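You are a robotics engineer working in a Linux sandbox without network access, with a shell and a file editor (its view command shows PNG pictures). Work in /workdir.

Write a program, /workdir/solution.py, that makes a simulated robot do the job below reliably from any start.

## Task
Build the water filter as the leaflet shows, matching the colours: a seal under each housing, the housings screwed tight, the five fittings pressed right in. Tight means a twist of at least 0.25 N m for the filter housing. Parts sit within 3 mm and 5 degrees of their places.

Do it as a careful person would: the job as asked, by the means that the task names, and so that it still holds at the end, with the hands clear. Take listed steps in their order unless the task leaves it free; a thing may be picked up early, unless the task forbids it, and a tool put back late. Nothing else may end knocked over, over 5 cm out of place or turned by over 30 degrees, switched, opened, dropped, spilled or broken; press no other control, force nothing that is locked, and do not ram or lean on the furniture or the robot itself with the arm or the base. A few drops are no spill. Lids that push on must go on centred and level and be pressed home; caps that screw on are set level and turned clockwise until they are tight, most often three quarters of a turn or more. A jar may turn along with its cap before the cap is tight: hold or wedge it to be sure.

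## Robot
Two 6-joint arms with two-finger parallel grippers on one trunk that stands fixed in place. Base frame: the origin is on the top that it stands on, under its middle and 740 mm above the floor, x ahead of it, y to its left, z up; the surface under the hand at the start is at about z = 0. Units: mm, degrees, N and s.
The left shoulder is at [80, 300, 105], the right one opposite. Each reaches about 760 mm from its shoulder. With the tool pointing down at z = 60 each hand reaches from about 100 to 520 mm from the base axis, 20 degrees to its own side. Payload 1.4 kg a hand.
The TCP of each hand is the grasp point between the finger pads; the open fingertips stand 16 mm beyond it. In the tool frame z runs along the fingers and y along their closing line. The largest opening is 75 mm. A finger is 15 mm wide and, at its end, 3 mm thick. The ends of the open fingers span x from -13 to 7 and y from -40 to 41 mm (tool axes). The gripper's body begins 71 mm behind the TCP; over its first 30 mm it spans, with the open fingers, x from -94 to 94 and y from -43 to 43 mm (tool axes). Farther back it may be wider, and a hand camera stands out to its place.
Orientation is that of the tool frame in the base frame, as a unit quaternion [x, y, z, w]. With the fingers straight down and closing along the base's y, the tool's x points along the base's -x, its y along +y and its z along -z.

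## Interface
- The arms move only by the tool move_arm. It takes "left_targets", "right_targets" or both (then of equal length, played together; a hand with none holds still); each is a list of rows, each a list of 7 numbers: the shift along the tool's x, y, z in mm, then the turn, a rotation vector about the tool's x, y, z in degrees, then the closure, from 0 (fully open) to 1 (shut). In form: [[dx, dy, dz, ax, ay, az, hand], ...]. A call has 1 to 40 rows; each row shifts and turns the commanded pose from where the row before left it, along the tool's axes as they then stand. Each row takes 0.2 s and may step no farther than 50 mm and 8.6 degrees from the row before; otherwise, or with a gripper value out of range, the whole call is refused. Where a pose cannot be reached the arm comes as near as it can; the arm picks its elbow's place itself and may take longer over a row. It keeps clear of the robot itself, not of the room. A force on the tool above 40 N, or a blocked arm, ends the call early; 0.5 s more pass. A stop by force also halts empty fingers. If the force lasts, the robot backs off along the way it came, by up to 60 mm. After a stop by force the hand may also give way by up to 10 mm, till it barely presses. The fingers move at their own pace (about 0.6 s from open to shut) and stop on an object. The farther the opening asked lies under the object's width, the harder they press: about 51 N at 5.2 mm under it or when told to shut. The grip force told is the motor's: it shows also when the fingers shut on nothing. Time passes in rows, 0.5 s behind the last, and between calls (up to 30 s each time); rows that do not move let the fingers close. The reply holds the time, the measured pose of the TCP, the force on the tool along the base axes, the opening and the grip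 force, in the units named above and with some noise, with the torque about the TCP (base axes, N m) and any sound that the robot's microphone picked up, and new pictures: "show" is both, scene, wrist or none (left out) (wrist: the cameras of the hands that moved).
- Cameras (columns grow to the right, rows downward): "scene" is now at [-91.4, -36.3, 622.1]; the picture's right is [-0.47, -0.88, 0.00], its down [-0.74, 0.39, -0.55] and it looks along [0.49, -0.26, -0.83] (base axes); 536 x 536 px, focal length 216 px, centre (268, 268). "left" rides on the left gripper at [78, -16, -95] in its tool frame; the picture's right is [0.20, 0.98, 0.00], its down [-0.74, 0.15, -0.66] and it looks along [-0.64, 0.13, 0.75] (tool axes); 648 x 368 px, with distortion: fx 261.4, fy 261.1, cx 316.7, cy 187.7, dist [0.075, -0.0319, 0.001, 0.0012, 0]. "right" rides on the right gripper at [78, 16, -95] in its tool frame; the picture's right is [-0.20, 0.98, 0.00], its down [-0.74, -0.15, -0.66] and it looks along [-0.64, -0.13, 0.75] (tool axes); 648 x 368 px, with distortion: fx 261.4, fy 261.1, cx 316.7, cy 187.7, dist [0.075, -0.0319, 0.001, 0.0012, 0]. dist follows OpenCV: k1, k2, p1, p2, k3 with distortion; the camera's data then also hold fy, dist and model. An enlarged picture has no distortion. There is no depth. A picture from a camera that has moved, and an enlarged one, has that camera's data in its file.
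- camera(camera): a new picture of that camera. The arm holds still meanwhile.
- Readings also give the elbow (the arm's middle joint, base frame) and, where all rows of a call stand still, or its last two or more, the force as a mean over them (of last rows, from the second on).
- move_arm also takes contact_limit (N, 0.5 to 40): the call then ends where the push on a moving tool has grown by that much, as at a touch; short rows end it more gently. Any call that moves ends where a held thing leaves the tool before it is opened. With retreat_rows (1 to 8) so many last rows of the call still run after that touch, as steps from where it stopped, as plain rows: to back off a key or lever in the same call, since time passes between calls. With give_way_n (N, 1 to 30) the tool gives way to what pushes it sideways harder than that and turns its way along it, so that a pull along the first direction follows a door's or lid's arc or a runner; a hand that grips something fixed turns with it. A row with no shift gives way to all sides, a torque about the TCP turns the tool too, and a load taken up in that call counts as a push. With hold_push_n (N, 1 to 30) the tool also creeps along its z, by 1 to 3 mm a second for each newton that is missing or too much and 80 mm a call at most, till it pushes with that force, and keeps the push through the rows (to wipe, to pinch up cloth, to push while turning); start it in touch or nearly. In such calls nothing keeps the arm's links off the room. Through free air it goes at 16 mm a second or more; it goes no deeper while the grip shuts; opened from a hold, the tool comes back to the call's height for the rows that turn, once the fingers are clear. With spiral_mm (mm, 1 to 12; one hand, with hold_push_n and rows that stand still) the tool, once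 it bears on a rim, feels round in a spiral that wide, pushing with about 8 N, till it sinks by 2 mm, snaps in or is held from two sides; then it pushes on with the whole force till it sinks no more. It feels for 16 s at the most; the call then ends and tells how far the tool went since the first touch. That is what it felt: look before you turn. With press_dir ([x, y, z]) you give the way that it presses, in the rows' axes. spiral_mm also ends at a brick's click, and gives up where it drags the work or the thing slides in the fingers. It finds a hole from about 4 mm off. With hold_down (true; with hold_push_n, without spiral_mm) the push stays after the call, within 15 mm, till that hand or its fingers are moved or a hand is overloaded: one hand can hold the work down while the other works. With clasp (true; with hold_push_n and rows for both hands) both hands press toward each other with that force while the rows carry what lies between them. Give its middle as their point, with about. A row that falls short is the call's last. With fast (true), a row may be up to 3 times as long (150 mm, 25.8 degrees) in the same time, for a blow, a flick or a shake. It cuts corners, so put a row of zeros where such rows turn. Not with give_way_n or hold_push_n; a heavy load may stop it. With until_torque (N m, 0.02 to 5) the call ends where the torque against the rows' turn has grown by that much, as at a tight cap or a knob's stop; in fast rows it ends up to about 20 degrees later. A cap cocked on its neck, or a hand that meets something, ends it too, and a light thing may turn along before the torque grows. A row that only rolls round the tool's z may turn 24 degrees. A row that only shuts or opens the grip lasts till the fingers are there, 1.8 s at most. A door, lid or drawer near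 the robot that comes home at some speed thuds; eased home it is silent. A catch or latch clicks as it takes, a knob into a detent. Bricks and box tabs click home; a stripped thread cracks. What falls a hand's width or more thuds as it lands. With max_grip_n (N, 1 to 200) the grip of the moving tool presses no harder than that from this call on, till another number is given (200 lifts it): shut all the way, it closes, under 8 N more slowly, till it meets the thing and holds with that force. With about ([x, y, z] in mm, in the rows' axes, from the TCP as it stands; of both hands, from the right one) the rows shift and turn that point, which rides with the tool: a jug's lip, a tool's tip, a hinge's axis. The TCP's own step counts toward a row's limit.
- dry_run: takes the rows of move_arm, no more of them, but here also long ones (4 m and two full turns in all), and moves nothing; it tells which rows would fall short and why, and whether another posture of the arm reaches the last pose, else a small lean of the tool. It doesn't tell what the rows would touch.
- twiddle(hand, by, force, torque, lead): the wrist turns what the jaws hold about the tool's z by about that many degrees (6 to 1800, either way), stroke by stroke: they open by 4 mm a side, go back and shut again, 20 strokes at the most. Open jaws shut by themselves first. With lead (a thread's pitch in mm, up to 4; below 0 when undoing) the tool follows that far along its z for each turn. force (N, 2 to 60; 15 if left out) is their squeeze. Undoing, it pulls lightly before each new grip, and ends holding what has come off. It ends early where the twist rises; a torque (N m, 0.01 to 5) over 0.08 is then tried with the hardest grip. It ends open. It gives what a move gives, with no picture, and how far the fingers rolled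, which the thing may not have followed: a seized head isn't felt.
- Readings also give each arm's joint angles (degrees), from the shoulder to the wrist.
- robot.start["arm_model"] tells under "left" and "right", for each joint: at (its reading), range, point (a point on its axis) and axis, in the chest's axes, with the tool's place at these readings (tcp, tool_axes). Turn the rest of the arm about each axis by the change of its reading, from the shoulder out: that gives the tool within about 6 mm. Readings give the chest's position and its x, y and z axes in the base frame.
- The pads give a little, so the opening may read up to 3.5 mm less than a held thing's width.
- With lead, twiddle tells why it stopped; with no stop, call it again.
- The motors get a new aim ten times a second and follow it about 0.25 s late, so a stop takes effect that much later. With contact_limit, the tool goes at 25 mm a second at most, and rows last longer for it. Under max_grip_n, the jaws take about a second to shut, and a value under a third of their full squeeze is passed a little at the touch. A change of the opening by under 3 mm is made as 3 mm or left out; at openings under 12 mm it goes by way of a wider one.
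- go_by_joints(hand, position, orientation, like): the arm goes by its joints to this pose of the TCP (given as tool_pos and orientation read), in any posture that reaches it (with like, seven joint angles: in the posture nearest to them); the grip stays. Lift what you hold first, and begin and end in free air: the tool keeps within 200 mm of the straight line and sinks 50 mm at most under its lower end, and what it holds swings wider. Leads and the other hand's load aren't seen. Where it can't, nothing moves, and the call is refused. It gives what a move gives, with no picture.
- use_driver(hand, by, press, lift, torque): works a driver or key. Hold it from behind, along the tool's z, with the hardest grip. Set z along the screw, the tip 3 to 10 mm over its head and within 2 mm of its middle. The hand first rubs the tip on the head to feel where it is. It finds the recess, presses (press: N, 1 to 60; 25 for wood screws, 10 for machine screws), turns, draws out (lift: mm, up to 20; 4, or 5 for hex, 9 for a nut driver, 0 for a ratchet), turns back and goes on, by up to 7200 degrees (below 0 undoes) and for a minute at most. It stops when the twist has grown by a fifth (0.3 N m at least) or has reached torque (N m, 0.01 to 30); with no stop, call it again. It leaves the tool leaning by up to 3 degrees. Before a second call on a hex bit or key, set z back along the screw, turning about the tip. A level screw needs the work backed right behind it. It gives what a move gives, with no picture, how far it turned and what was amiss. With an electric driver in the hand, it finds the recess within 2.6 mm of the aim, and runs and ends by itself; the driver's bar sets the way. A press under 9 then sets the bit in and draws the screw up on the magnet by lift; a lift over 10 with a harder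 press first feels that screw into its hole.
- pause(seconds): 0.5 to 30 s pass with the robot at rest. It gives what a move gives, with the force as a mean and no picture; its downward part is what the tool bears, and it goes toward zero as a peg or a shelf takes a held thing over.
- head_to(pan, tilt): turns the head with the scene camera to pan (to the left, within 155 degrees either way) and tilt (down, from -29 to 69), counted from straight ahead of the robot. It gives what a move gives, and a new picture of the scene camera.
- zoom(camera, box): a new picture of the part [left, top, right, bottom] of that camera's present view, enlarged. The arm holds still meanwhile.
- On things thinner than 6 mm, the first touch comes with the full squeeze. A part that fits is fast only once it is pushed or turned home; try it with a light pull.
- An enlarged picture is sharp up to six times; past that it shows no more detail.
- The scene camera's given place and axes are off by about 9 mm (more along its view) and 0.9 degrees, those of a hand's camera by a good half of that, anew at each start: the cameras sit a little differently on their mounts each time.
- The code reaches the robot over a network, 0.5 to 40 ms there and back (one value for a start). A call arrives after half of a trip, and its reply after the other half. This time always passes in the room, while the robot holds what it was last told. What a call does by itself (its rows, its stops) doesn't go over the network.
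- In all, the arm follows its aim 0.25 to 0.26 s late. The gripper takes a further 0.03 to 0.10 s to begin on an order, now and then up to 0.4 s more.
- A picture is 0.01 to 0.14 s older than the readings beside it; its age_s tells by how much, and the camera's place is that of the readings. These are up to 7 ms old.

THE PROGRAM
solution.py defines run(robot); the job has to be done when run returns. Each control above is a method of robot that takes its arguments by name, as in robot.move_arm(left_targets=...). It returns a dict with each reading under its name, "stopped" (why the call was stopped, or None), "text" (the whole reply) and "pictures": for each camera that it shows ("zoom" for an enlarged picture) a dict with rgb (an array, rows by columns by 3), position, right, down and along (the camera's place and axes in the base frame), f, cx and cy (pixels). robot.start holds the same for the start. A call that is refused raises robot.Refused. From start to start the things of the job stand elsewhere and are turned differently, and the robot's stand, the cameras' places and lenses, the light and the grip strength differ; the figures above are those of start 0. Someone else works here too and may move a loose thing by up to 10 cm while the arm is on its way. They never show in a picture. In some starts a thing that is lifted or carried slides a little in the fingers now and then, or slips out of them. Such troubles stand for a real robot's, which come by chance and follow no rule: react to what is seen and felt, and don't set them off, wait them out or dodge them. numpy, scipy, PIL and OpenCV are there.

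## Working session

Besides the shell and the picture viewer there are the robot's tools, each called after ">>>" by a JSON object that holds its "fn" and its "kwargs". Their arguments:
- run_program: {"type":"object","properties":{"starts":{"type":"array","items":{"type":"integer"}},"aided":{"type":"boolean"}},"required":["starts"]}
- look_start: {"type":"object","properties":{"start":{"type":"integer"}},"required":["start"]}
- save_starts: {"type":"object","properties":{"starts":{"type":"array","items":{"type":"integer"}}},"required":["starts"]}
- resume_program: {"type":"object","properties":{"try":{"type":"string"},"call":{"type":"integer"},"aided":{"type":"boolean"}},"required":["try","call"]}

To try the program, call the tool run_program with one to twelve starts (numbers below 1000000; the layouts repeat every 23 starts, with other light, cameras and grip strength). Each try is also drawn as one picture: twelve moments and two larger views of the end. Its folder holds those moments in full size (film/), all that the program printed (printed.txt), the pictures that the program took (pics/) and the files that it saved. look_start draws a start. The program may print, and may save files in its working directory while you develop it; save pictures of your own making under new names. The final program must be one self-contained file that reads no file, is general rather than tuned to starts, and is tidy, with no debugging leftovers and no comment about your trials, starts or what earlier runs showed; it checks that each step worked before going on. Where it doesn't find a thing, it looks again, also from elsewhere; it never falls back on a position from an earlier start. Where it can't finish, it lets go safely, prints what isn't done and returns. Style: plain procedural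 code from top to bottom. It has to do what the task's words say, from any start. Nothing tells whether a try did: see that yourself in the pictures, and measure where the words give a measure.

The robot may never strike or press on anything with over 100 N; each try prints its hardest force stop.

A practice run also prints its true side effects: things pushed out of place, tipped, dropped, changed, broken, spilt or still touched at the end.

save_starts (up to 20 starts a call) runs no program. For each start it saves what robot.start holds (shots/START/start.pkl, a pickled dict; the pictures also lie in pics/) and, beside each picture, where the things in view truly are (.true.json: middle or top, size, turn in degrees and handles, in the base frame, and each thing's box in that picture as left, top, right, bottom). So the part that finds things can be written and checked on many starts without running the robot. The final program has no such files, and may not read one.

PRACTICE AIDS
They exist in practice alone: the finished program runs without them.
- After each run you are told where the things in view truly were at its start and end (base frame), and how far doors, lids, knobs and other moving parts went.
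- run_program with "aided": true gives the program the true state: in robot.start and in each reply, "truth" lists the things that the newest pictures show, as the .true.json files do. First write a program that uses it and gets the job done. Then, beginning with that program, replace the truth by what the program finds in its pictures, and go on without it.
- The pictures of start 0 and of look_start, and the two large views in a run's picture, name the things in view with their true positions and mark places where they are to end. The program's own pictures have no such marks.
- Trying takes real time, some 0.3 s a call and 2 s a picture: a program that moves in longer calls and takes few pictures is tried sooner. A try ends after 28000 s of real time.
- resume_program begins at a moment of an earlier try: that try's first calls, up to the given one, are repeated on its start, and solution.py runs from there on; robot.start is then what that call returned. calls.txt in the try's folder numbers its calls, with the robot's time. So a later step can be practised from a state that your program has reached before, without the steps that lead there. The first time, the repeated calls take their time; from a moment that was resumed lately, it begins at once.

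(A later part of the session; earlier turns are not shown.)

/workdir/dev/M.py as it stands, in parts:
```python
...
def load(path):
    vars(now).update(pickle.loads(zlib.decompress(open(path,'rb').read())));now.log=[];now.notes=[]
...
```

```bash
cd /workdir; python dev/tt.py 046_start34 362 450 gauge,base 'review|search' | cut -c1-140
```

```text
PLAN 362 gauge 1.5 right [502.3 -267.3 18.3] [0.2 0. -1.] [-5.6 0. 39.5] [0 0 -28]
 seen 367 gauge 0.76 0.81 [500.7 -268.3 15.] [-1.6 -1. -3.4] [-0. -0. 1.]
 at 369 [0.8 -0.3 0.7] [-0.4 -1.4 0.9]
 grip 370 33.0 34 [0.7 -0.3 0.9] [0.4 -0.1 2.9]
   TRUE 371 gauge [ 498 -272   40] yaw -32 tilt 1 z [22.0, 59.0]
 held 372 0.80 [-1. 0.1 1.9] 0.7 33.0
SEAT 372 gauge 0.9 225
DROP 373 gauge [367.8 -187.5 142.4]
   TRUE 373 gauge [ 369 -190  123] yaw 20 tilt 7 z [101.0, 144.0]
   TRUE 374 gauge [ 373 -179   13] yaw 41 tilt 58 z [-17.0, 43.0]
 held 376 0.11 [-0.4 -0.1 -0.1] 0.3 0.0
Setback: the gauge has slipped out
 held 377 0.14 [-0.3 -0. -0.] 0.3 0.0
 measured 380 0.17 base 0.72 [0. 0. 3.1 -0.2 -0.1 -134.9] True
 measured 382 0.11 base 0.73 [0. 0.1 13.4 0.1 -0.1 -131.7] True
 measured 384 0.16 base 0.53 [-0. -0. 1.7 0. -0. -136.3] True
 measured 386 0.18 base 0.80 [-0. -0. 10.1 -0.2 -0.1 -132.6] True
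== 386 mounted gauge cpu 317 t 1012
PRESS 386 0.5 right [-0.2 0. -1.] [5.6 0. 34.5]
 measured 395 0.18 base 0.60 [-0. 0.1 12.2 0.1 0.1 -134.7] True
 measured 397 0.19 base 0.84 [0. -0. 5.9 0.1 -0.2 -137.3] True
 measured 399 0.17 base 0.78 [-0. 0.1 6.2 -0. 0.1 -138.6] True
 measured 401 0.14 base 0.69 [-0. -0.1 -3.9 -0.5 0.1 -135.7] True
 seen 402 gauge 0.61 0.93 [369.5 -176.6 13.] [56.1 -3.1 -65.6] [-0.3 0.8 0.5]
Setback: the gauge is not in its socket
PLAN 403 gauge 9.9 left [369.5 -176.6 13.] [0.5 0. -0.9] [-16. 0. 38.7] [0 0 -28]
 seen 407 gauge 0.71 0.85 [371.7 -176.1 8.7] [2.2 0.6 -4.3] [-0.3 0.8 0.5]
 at 410 [-4.4 -3.9 0.3] [-2.4 0.3 1.6]
 grip 411 33.6 34 [-4.9 -1.2 -0.8] [-1.5 1.4 0.3]
   TRUE 412 gauge [ 374 -174   31] yaw 39 tilt 57 z [3.0, 60.0]
 held 413 0.64 [1.1 -0.8 0.4] 0.2 33.4
SEAT 413 gauge 4.0 330
   TRUE 414 gauge [ 314 -173   78] yaw 143 tilt 5 z [57.0, 98.0]
 held 415 0.91 [-0.3 -0.1 -0.1] 0.2 33.4
 off 415 base 0.74 [-0.9 0.4 -4.2] [0.7 2.2 25.3] [0.4 -1.2] [-0.2 0.5 0.4]
   TRUE 416 gauge [ 313 -175   66] yaw 143 tilt 5 z [47.0, 86.0]
 held 417 0.91 [-0.1 0.1 -0.1] 0.1 33.4
 off 417 base 0.74 [-0.4 0.4 -3.6] [-0.8 1. 14.4] [0.4 -0.7] [3.9 -3.3 0.7]
   TRUE 421 gauge [ 315 -174   71] yaw 141 tilt 3 z [52.0, 91.0]
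   TRUE 422 gauge [ 315 -176   59] yaw 141 tilt 2 z [40.0, 78.0]
 held 423 0.92 [-1.2 -0.3 -0.3] 0.2 33.4
 off 423 base 0.67 [-1.1 2.2 -7.1] [1.3 -1.1 7.2] [-0.4 -0.1] [0.1 0.5 6.3]
 push 424 16 False [0.9 0.6 -1.8] [-0.8 1. 14.6]
   TRUE 424 gauge [ 315 -176   56] yaw 141 tilt 1 z [38.0, 75.0]
 push 425 20 False [0.9 0.8 -1.] [-3.9 2.3 19.5]
 push 426 25 False [-1.6 3.1 3.] [1. -2.2 22.9]
STOP 427 [-1.5 3. 1.7] [-48.5 58. -27. 69.4 -9.2 -110.8] [0.4 9.8 5.6 7.8 21.2 -0.5]
Setback: the left arm was stopped in row 6 (left hand): the arm was blocked
 held 428 0.93 [-0. -0.2 -0.] 0.1 33.4
 BASE MOVED 428 0.68 [-0.3 4.2 -4.4 0.3 -0.1 -0.5]
 measured 431 0.96 base 0.66 [-0. 0. 3.2 1.8 0.8 -32.6] True
== 431 mounted gauge cpu 336 t 1113
PRESS 431 6.2 right [-0. 0. -1.] [0. 0. 43.]
 push 441 16 False [0.2 -0.8 -1.2] [1.3 1. 20.7]
 push 442 20 False [0. -1. -1.] [1.4 -0.9 24.2]
 push 443 25 False [1.3 -1.6 0.6] [0.9 -1.6 26.1]
 push 444 30 True [0.2 -1. 4.1] [-0.8 -0.4 26.8]
   TRUE 444 gauge [ 315 -176   52] yaw 141 tilt 2 z [33.0, 71.0]
 measured 448 0.65 base 0.62 [-0. 0.3 1.6 1.7 0.4 -22.9] True
== 448 done gauge cpu 339 t 1145
PLAN 449 elbow 32.2 right [390.2 -413. 8.9] relay odd [-0.6 -0.8 0.3] [37. 14. 6.7] [0 0 -40]
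```

```bash
cd /workdir; python dev/tt.py 046_start34 449 510 elbow,base,yellow 'review' | cut -c1-140; python - <<'EOF'
import pickle,numpy as np
np.set_printoptions(precision=1,suppress=True,linewidth=200)
log,notes=pickle.load(open('/workdir/runs/046_start34/log.pkl','rb'))
for i in range(462,502):
    n,a,r=log[i]
    if n=='move_arm':
        h='left' if 'left_targets' in a else 'right'
        print(i+1,h,len(a[h+'_targets']),np.array(r[h+'_tool_pos']),np.array(r[h+'_ft_force']),r['stopped'],[w for w in ('thud','snap','click','scrape') if w in r['text']])
EOF
```

```text
PLAN 449 elbow 32.2 right [390.2 -413. 8.9] relay odd [-0.6 -0.8 0.3] [37. 14. 6.7] [0 0 -40]
 seen 452 elbow 0.71 0.90 [387.9 -415.7 7.4] [-2.4 -2.7 -1.5] [0.6 -0.8 -0.]
 at 454 [0.3 -0.6 0.7] [0.8 0.7 1.1]
 grip 455 11.5 13.515403 [0.4 -0.7 1.4] [-0.8 1. 2.6]
   TRUE 455 elbow [ 390 -405    8] yaw 5 tilt 90 z [-2.0, 19.0]
   TRUE 456 elbow [ 389 -406   31] yaw 4 tilt 90 z [21.0, 42.0]
 held 457 0.24 [1. 1.3 -0.2] 3.9 11.5
 LAY 457 23.0 [156.2 17.9 8.9] [0.5 0.9 0.]
DROP 458 elbow [423.2 -327.9 131.4]
   TRUE 458 elbow [ 401 -329  120] yaw 67 tilt 88 z [110.0, 130.0]
   TRUE 459 elbow [ 450 -222   11] yaw 113 tilt 90 z [-2.0, 23.0]
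 held 461 0.02 [0.2 -0.2 0.] 1.1 0.0
Setback: the elbow has slipped out
 found 473 elbow 0.69 [454. -224.2 8.9] [-0.9 -0.4 -0.]
PLAN 473 elbow 29.8 right [454. -224.2 8.9] relay odd [0. -1. -0.] [0.7 20.8 9.1] [0 0 -40]
 seen 476 elbow 0.71 0.89 [451.6 -223.3 7.8] [-2.4 0.9 -1.1] [-0.9 -0.4 0.]
 at 478 [0.4 0.7 -0.4] [0.3 0.8 1.2]
 grip 479 39.9 40.59073 [-0.6 0.2 -0.1] [-0.3 0.6 2.1]
   TRUE 480 elbow [ 449 -223   31] yaw 115 tilt 90 z [18.0, 44.0]
 held 481 0.73 [-2.9 0.3 1.7] 3.4 39.9
 LAY 481 25.9 [130.2 170.3 8.9] [1. -0.2 0.]
   TRUE 482 elbow [150 159  29] yaw -151 tilt 92 z [19.0, 39.0]
 held 483 0.72 [-0.5 -0.1 0.9] 3.2 39.9
   TRUE 484 elbow [152 162   9] yaw -81 tilt 90 z [0.0, 18.0]
 seen 487 elbow 0.92 0.94 [149.9 167.9 9.1] [-0.4 2.1 0.2] [1. -0.2 0.]
PLAN 488 elbow 21.7 left [149.9 167.9 9.1] [-0.9 0. -0.5] [26.8 7.6 28.] [0 0 -28]
 drift 489 [1.3 -0.3 -0.2 0.3 -2.1 -0.5]
 seen 494 elbow 0.98 0.99 [146. 168. 9.] [-3.9 0.1 -0.1] [1. -0.2 -0.]
 at 496 [-0. 0.5 0.7] [0.4 1.8 1.4]
 grip 497 32.1 33 [0.4 -0.2 1.1] [0.5 0.5 1.6]
   TRUE 498 elbow [151 159  33] yaw 75 tilt 90 z [22.0, 43.0]
 held 499 0.91 [-0.2 -0.3 1.] 0.2 32.1
SEAT 499 elbow 21.8 150
   TRUE 500 elbow [ 299 -226   77] yaw -120 tilt 1 z [56.0, 98.0]
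 held 501 0.38 [-0.2 -0. 0.2] 0.1 32.1
 off 501 base 0.28 [0. 0. 0.] [-1.4 1. 21.2] [0.6 -0.6] [2.9 -1.3 1.2]
 held 503 0.34 [0.1 0.1 -0.1] 0.1 32.1
Setback: the base is not to be seen
 held 504 0.36 [0.1 0. -0.1] 0.1 32.1
Setback: the elbow has to be brought in anew
 held 506 0.37 [-0.1 0. 0.1] 0.1 32.1
SEAT 507 elbow 24.8 150
   TRUE 507 elbow [ 312 -205  132] yaw -120 tilt 5 z [110.0, 154.0]
   TRUE 508 elbow [ 299 -226   77] yaw -120 tilt 1 z [56.0, 98.0]
 held 509 0.37 [0. -0. 0.] 0.1 32.1
 off 509 base 0.25 [0. 0. 0.] [-1.5 0.4 21.2] [0.6 -0.4] [2.3 -2.6 1.1]
   TRUE 510 elbow [ 299 -226   73] yaw -119 tilt 1 z [52.0, 94.0]
464 right 22 [ 300.5 -300.2  517.4] [ 0.8  1.7 -2.1] None []
474 right 1 [ 299.1 -299.3  519.4] [ 0.9 -1.4  0.1] None []
475 right 25 [ 446.9 -216.6   62.2] [-0.3 -0.7  1.3] None []
477 right 10 [ 447.1 -220.4   53.1] [-0.4 -1.1  1.2] None []
478 right 8 [ 450.4 -225.4   21.6] [0.3 0.8 1.2] None []
479 right 1 [ 450.4 -226.5   21.5] [-0.3  0.6  2.1] None []
480 right 7 [ 448.5 -226.4   42.6] [ 1.4  0.3 -3.4] None []
482 right 36 [150.3 161.1  46.4] [0.7 0.8 1.3] None []
484 right 11 [151.4 163.3  25.8] [1.6 2.6 4.2] None []
485 right 1 [150.7 161.9  23.2] [0.4 0.  1.1] None []
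486 right 9 [147.1 147.9  57.6] [-1.  -1.  -1.8] None []
489 right 23 [ 299.2 -301.2  515.3] [ 0.9 -1.4 -2.3] None []
491 right 3 [ 301.  -300.9  514.3] [ 0.6  0.9 -1.4] None []
492 left 1 [298.8 295.7 528. ] [ 0.4  0.  -1.8] None []
493 left 31 [176.3 145.5  42.7] [ 0.9 -0.8  1.3] None []
495 left 10 [169.7 146.3  37.9] [-0.1  1.1  1.2] None []
496 left 10 [159.3 148.8  17.6] [0.4 1.8 1.4] None []
497 left 1 [158.6 148.3  17.4] [0.5 0.5 1.6] None []
498 left 7 [159.1 147.4  42.5] [-0.3  0.1 -1.8] None []
500 left 36 [ 298.1 -223.5  105.3] [ 2.9 -1.3  1.2] None []
502 left 4 [ 298.5 -224.4  104.2] [-1.4  1.9 -0.6] None []
```

```bash
cd /workdir && wc -l src/*.py && ls runs | tail -30 && cat src/z_run.py src/l_mounting.py
```

```text
   160 src/a_geometry.py
   204 src/b_shapes.py
   236 src/c_vision.py
    93 src/d_body.py
   140 src/e_paths.py
   219 src/f_motion.py
   225 src/g_survey.py
    71 src/h_calibrate.py
   264 src/i_grasps.py
   210 src/j_search.py
   152 src/k_handling.py
   276 src/l_mounting.py
    69 src/z_run.py
  2319 total
043_start30
043_start31
043_start32
043_start33
043_start34
044_start26
045_start35
045_start36
045_start37
045_start38
045_start39
045_start40
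045_start41
045_start42
045_start43
045_start44
045_start45
045_start46
046_start23
046_start24
046_start25
046_start26
046_start27
046_start28
046_start29
046_start30
046_start31
046_start32
046_start33
046_start34


# ---------------------------------------------------------------- the job

def recover():
    """Notes the approach that failed, gets both hands clear and finds out whether they still hold anything."""
    now.failures.append(now.goal)
    for hand, arm in now.arms.items():
        if size(arm.q - PARK) > .15:
            if arm.held:
                attempt(check_hold, hand, observe(hand))
            elif arm.closure == 1:
                attempt(grip, hand, min(arm.opening + 12, 75))
            attempt(withdraw, hand)


def complete(seat):
    """Does what is left to do at a seat."""
    if not seat.sits:
        mount(seat)
    if seat.kind == 'housing' and not seat.tight:
        tighten(seat)
    if seat.kind in SOCKETS and not seat.snapped:
        press(seat)
    if not SHAPES[seat.kind]['round']:
        align(seat)


def plan_job():
    """The seats in the leaflet's order; of the necks, the one farthest from the arms comes first."""
    necks = sorted(NECKS, key=lambda colour: -min(size((now.base @ NECKS[colour])[:2, 3] - (60, y)) for y in (-300, 300)))
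    fittings = [seat_for(kind, SOCKETS[kind][1]) for kind in ('bung', 'gauge', 'elbow', 'spout', 'knob')]
    now.seats = [seat_for(kind or colour, colour) for kind in ('seal', None, 'housing') for colour in necks] + fittings
    now.seats += [seat for seat in fittings if not SHAPES[seat.kind]['round']]  # a last look at which way they point


def build():
    while now.seats:
        setbacks = 0
        while not attempt(complete, now.seats[0]):
            recover()
            setbacks += 1
            require(len(now.log) < 1600, 'too long')  #dbg
            require(setbacks < 20, f'giving up on the {now.seats[0].kind}')
        seat = now.seats[0]  #dbg
        now.seats, now.failures = now.seats[1:], []
        checkpoint('done ' + seat.kind)  #dbg


def prepare():
    survey()
    calibrate()
    search(8)
    plan_job()
    checkpoint('prepared')  #dbg


def run(robot):
    wake(robot)
    if attempt(prepare):
        attempt(build)
        for seat in now.seats:
            print(f'Not done: the {seat.kind} at the {seat.colour} seat')
    else:
        print('Not done: nothing has been built')
    if holder():
        attempt(lay_down, holder(), now.seats[0])
    for hand in SIDE:
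        attempt(park, hand)


# ---------------------------------------------------------------- mounting things on the base

TIGHT = .34  # N m of twist beyond that of free turning
MISSES = np.mgrid[-5.6:5.7:.35, -5.6:5.7:.35, :1].reshape(3, -1).T  # where an opening may be, from where it appears to be
TURNING = dict(GRASPS, housing=np.array([
    SimpleNamespace(tool=G, width=width, opening=opening, cost=cost, back=np.zeros(3)) for height in (97, 88, 76)
    for G, width, opening, cost in across(56, (height,), (0,), spare=14, leans=range(-60, 61, 15), cost=(97 - height) / 20)]))
TURNING['spout'] = np.r_[  # by its neck, else by its body; the upright pipe slips in the fingers
    all_grasps('spout', [(shift(0, -36, 0) @ G, *rest) for G, *rest in across(9.4, (131,), (2,), (90, 270), 0, 24, range(-60, 61, 10))]),
    [SimpleNamespace(**dict(vars(grasp), cost=grasp.cost + (15 if grasp.width < 10 else 2))) for grasp in GRASPS['spout']]]


def seat_for(kind, colour):
    """A thing's place on the base, with heights counted from there.

    turned counts a housing's steps of ten degrees.
    It is brought in at rise, meets the rim unless it is centred to within play, is in once it is below inside,
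    and is lowered to short with the given push.
    """
    if kind in SOCKETS:
        pose, heights, push = SOCKETS[kind][0] @ shift(0, 0, SOCKET_TOP - 15), (24, 15, 8.3 if kind == 'spout' else 11, 1.5, 1.1), 9
    else:
        pose = NECKS[colour] @ shift(0, 0, DECK)
        heights, push = {'seal': ((28, 15, 18, 13, 1.6), 0), 'housing': ((104, 15, 13.2, 10, 1.6), 4)}.get(kind, ((32, 23, 12, 0, 2.4), 2))
    return SimpleNamespace(kind=kind, colour=colour, pose=pose, push=push, thing=None, hand=None,
                           sits=False, snapped=False, tight=False, turned=0, **dict(zip(('rise', 'rim', 'inside', 'short', 'play'), heights)))


def offset_from(hand, seat):
    """Looks at the held thing over its seat; gives the seat's place and the thing's offset from it."""
    arm, p = now.arms[hand], observe(hand)
    require(p['held'], f'the {seat.kind} has slipped out')
    require(p['base seen'] or p['base shown'] < .2, 'the base is not to be seen')
    place = (p['base'] @ seat.pose)[:3, 3]
    print('  off', len(now.log), f"base {p['base score']:.2f}", place - (now.base @ seat.pose)[:3, 3], (arm.tool @ arm.in_hand)[:3, 3] - place, (arm.tool @ arm.in_hand)[:2, 2] / DEG, arm.force)  #dbg
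    return place, (arm.tool @ arm.in_hand)[:3, 3] - place


def push_home(hand, seat, tool):
    """Pushes the fitting that the hand holds harder and harder, till it snaps in."""
    arm, q, push = now.arms[hand], inverse(hand, tool)[0], 16
    for _ in range(7):
        seat.snapped = seat.snapped or 'snap' in drive(hand, [q], 5, press=push, still=2)['text']
        print('  push', len(now.log), f'{push:.0f}', seat.snapped, (inv(tool) @ now.arms[hand].tool)[:3, 3], now.arms[hand].force)  #dbg
        if seat.snapped or size(arm.force) > 35 or push > 36:
            break
        push += min(4.5, 36.5 - size(arm.force))
    drive(hand, [q], 12, press=1)


def insert(hand, seat, spin):
    """Lowers the held thing into its seat, trying other spots as long as it meets the rim."""
    arm, fitting = now.arms[hand], seat.kind in SOCKETS
    odds, aim, drift = (1 + (size(MISSES) / 3.5) ** 2) ** -3, np.zeros(3), np.zeros(3)
    catches = np.exp(-(size(MISSES[:, None] - MISSES) / seat.play) ** 4)

    def tool_at(height):
        facing = arm.tool @ arm.in_hand if SHAPES[seat.kind]['round'] else now.base @ seat.pose @ spin
        return shift(*place + aim - drift + height * UP) @ turn(2, np.arctan2(facing[1, 0], facing[0, 0])) @ inv(arm.in_hand)

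    planned = arm.in_hand
    place, off = offset_from(hand, seat)
    require(size(apply(arm.in_hand @ inv(planned), [(0, 0, 0), (0, 0, -60)]) - [(0, 0, 0), (0, 0, -60)]).max() < 9,
            f'the {seat.kind} has slid in the fingers')
    if seat.kind == 'housing':
        pinpoint(hand, tool_at(seat.rise), tool_at(seat.rise - 12), arm.in_hand[:3, 3], 2)
        drive(hand, line(hand, tool_at(78)), 8, still=2)
        require(short_of(hand, tool_at(78)) < 10, 'the housing has caught on the cartridge')
    for _ in range(14 if fitting else 4 if seat.kind == 'seal' else 7):
        drive(hand, line(hand, tool_at(seat.rim + 8)), 10, still=2)
        place, off = offset_from(hand, seat)
        pinpoint(hand, tool_at(seat.rim + 4), tool_at(seat.rim - 6), arm.in_hand[:3, 3], seat.play * .6)
        path = line(hand, tool_at(seat.short - 1))
        seat.snapped = 'snap' in drive(hand, [*path, path[-1]], 5, press=[0] * len(path) + [seat.push], still=2)['text']
        place, off = offset_from(hand, seat)
        if seat.snapped or off[2] < seat.inside and size(off[:2]) < (2 if seat.kind == 'seal' else 5):
            break
        require(off[2] < seat.rim + 7, f'something is in the way of the {seat.kind}')
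        drive(hand, line(hand, tool_at(seat.rim + 3)), 10)
        ray = place + off - (arm.tool @ arm.eye)[:3, 3]
        for spot, weight in ((off, .75), (aim, .4)):
            odds *= 1 - weight * np.exp(-(size(MISSES - spot * [1, 1, 0]) / seat.play) ** 4)
        odds *= np.exp(-(size(MISSES + ray * [1, 1, 0] * np.clip(seat.rim - off[2], -2, 2) / ray[2]) / 4) ** 2)
        aim, drift = MISSES[(catches @ odds).argmax()], np.clip(drift + .35 * (off - aim) * [1, 1, 0], -4, 4)
        print('  MISS', len(now.log), 'next', aim, drift)  #dbg
    else:
        require(seat.kind == 'seal', f'the {seat.kind} does not go in')
    aim, drift = np.zeros((2, 3)) if fitting else (aim, drift)
    if fitting and rate_pushes(hand, arm.tool @ arm.in_hand, [present_grasp(hand)])[0] < 8:
        push_home(hand, seat, tool_at(0))
    elif seat.push:
        drive(hand, line(hand, tool_at(off[2] + 1))[-1:], 12)


def measure(seat):
    """The seated thing's pose from its seat, as the hand's camera shows it from here or else from nearby; None if it is not seen."""
    thing, play = seat.thing, .3 if seat.kind in SOCKETS else 1
    facing, found = levelled(inv(now.base) @ thing.pose)[:3, :3], None
    for view in range(4):
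        if view:
            seat.hand = stand_off(seat.hand, thing)
        p = observe(seat.hand, thing)
        T = p['base'] @ seat.pose
        T[:3, :3] = T[:3, :3] @ facing
        yaws = [0] if SHAPES[thing.kind]['round'] else range(-40 - 40 * view, 41 + 40 * view, 10)
        guesses = [raised(T, height) @ turn(2, yaw * DEG) for height in (0, 6, 12) for yaw in yaws]
        score, S = max((settle(thing.kind, S, p, [4, 2.5, 1.5, 1], (play, play, 4, 1, 1, 20)) for S in guesses), key=lambda fit: fit[0])
        now.notes.append(('fit', len(now.log), thing.kind, inv(p['pose']) @ S, score))  #dbg
        print('  measured', len(now.log), f"{score:.2f} base {p['base score']:.2f}", untwist(inv(p['base'] @ seat.pose) @ S) * [1, 1, 1, 57, 57, 57], tells_turn(thing, p['pose']))  #dbg
        if score > .45 and p['base seen']:
            found = inv(p['base'] @ seat.pose) @ S
            thing.pose = now.base @ seat.pose @ shift(0, 0, found[2, 3]) @ turn(2, untwist(levelled(found))[5])
            if tells_turn(thing, p['pose']):
                break
    return found


def holder():
    return next((hand for hand, arm in now.arms.items() if arm.held), None)


def still_outside(hand, seat):
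    """Whether the hand still holds the thing and has not got it into its seat."""
    arm, p = now.arms[hand], observe(hand)
    off = (arm.tool @ arm.in_hand - p['base'] @ seat.pose)[:3, 3]
    return p['held'] and not seat.snapped and (off[2] > seat.inside or size(off[:2]) > 8)


def bring(seat):
    """Brings a thing to its seat, by way of the table where it has to be gripped anew, and lets go of it there."""
    for _ in range(5):
        plan = None if holder() else fetch(seat.kind, seat)
        hand = holder()
        arm = now.arms[hand]
        cost = rate_seats(hand, arm.held, seat, [present_grasp(hand)])[:, 0]
        if arm.doubts < 2 and cost.min() < (40 if plan is None or plan.place is None else 2):
            break
        lay_down(hand, seat)
    require(arm.held, f'the {seat.kind} cannot be brought to its place')
    spin = SPINS[cost.argmin()]
    print('SEAT', len(now.log), seat.kind, f'{cost.min():.1f}', cost.argmin() * 15)  #dbg
    checkpoint('held ' + seat.kind)  #dbg
    arm.doubts += 1
    travel(hand, inverse(hand, raised(now.base @ seat.pose @ spin, seat.rise + 4) @ inv(arm.in_hand))[0])
    if not attempt(insert, hand, seat, spin) and still_outside(hand, seat):
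        arm.held.trouble[hand] += 1.5
        drive(hand, line(hand, raised(arm.tool, max(5, seat.rise + seat.pose[2, 3] - (arm.tool @ arm.in_hand)[2, 3]))), 10)
        require(False, f'the {seat.kind} has to be brought in anew')
    arm.held.seat, seat.thing, seat.hand = seat, arm.held, hand
    let_go(hand)


def unseat(seat, complaint):
    """Takes a thing that turns out not to be in its seat for a loose one again."""
    thing = seat.thing
    thing.seat = seat.thing = None
    seat.sits, seat.turned = False, 0
    relocate(seat.hand, thing)
    require(False, complaint)


def mount(seat):
    """Puts a thing in its seat and checks how it sits."""
    if not seat.thing:
        bring(seat)
    found = measure(seat)
    height = found[2, 3] if found is not None else 0 if seat.kind in SOCKETS else np.inf
    if not seat.snapped and height > (13.3 if seat.kind == 'housing' else 11 if seat.kind in SOCKETS else 3):
        unseat(seat, f'the {seat.kind} does not sit right')
    seat.sits = True
    checkpoint('mounted ' + seat.kind)  #dbg


def plan_stroke(thing, angles):
    """The hand and grasp that can best turn a seated thing, and through which of the angles."""
    grasps, best = TURNING[thing.kind], (np.inf,)
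    for hand in hands():
        cost = rate_holds(hand, thing, thing.pose @ turn(2, angles), grasps, 0)
        for first in range(36 if thing.kind == 'housing' else 1):
            total = (np.maximum.accumulate(cost[first:])[1:] / 2 + [grasp.cost for grasp in grasps] + thing.trouble[hand]
                     + 2.5 * angles[-1] / (angles[first + 1:, None] - angles[first]))
            last, g = np.unravel_index(total.argmin(), total.shape)
            best = min(best, (total.min(), hand, grasps[g], angles[first:first + last + 2]), key=lambda plan: plan[0])
    require(len(best) > 1, f'the {thing.kind} cannot be turned')
    print('STROKE', len(now.log), f'{best[0]:.1f}', best[1], inv(best[2].tool)[:3, 2], inv(best[2].tool)[:3, 3], best[3][[0, -1]] / DEG)  #dbg
    return best[1:]


def close_in(hand, thing, grasp, angles):
    """Brings the open fingers round a seated thing; gives the postures that turn it through the angles."""
    tools = thing.pose @ turn(2, angles) @ grasp.tool
    path = np.array(way_out(hand, inverse(hand, tools[0])[0], hand_balls(hand, grasp.opening), obstacles(hand)))
    was = now.base @ thing.seat.pose
    travel(hand, path[-1], grasp.opening)
    drive(hand, path[-1:], 8)
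    correction = shift(*(observe(hand)['base'] @ thing.seat.pose - was)[:3, 3])
    require(size(correction[:3, 3]) < 9, 'the base has moved')
    drive(hand, inverse(hand, correction @ forward(hand, path[::-1]))[0], 9, still=2)
    return inverse(hand, correction @ tools)[0]


def tighten(seat):
    """Screws a housing down, stroke by stroke, till the twist rises, and checks that it has come down."""
    thing = seat.thing
    hand, grasp, angles = plan_stroke(thing, -10 * DEG * np.arange(61))
    arm, stroke, seat.hand = now.arms[hand], close_in(hand, thing, grasp, angles), hand
    felt, squeeze, limit, at = [.06] * 3, 26, seat.turned + 200, 0
    while felt[-1] < np.median(felt) + TIGHT and seat.turned < limit:
        if at == 0:
            grip(hand, 0, squeeze)
            require(abs(arm.opening - grasp.width) < 6, 'the fingers missed the housing')
        some = stroke[at + 1:at + (4 if seat.turned < 75 else 2)]
        drive(hand, some, 15, press=squeeze / 6, max_grip_n=squeeze)
        at, seat.turned = at + len(some), seat.turned + len(some)
        felt.append(arm.torque[2])
        print('  turn', len(now.log), seat.turned, (inv(forward(hand, some[-1])) @ arm.tool)[:3, 3], arm.force, (arm.torque * 100).round(), arm.opening)  #dbg
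        if felt[-1] > np.median(felt) + TIGHT / 2:
            squeeze = min(squeeze + 10, 56)
        if at == len(stroke) - 1 and felt[-1] < np.median(felt) + TIGHT:
            drive(hand, some[-1:], 15, still=0)
            grip(hand, grasp.opening)
            drive(hand, stroke[::-1], 28, still=2)
            at = 0
    drive(hand, stroke[at:at + 1], 15, still=0)
    grip(hand, grasp.opening)
    withdraw(hand)
    found = measure(seat)
    require(seat.turned < limit and (found is None or found[2, 3] < 8), 'the housing is not tight')
    seat.tight = True


def press(seat):
    """Grips a fitting anew that has not snapped into its socket yet, and pushes it home."""
    thing, options = seat.thing, []
    poses, grasps = spun(thing.kind, thing.pose), GRASPS[thing.kind]
    for hand in hands():
        cost = rate_holds(hand, thing, poses, grasps, 0) + rate_pushes(hand, poses, grasps) + [grasp.cost for grasp in grasps]
        options.append((cost.min() + thing.trouble[hand], hand, *np.unravel_index(cost.argmin(), cost.shape)))
    cost, hand, spin, g = min(options)
    print('PRESS', len(now.log), f'{cost:.1f}', hand, inv(grasps[g].tool)[:3, 2], inv(grasps[g].tool)[:3, 3])  #dbg
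    require(cost < np.inf, f'the {thing.kind} cannot be pressed')
    thing.trouble[hand] += 4
    seat.hand = hand
    q = close_in(hand, thing, grasps[g], np.array([spin * 15 * DEG]))[0]
    grip(hand, 0, 55)
    gripped = now.arms[hand].opening > 3
    if gripped:
        push_home(hand, seat, raised(forward(hand, q), (now.base @ seat.pose - thing.pose)[2, 3]))
    grip(hand, grasps[g].opening)
    withdraw(hand)
    found = measure(seat)
    if found is None and not gripped:
        unseat(seat, f'the {thing.kind} is not in its socket')
    require(seat.snapped or found is not None and found[2, 3] < 1.5, f'the {thing.kind} is not pressed home')
    seat.snapped = True


def align(seat):
    """Turns a fitting in its socket till it points as the leaflet shows."""
    thing = seat.thing
    for _ in range(9):
        found = measure(seat)
        require(found is not None, f'the {thing.kind} is not to be seen')
        angle = -untwist(found)[5]
        if abs(angle) < 2.2 * DEG:
            return
        seat.hand, grasp, angles = plan_stroke(thing, np.linspace(0, angle, 2 + int(abs(angle) / (10 * DEG))))
        stroke = close_in(seat.hand, thing, grasp, angles)
        grip(seat.hand, 0)
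        drive(seat.hand, stroke, 8, press=1, still=2)
        thing.pose = thing.pose @ turn(2, angles[-1])
        grip(seat.hand, grasp.opening)
        withdraw(seat.hand)
    require(False, f'the {thing.kind} does not point the right way')
```

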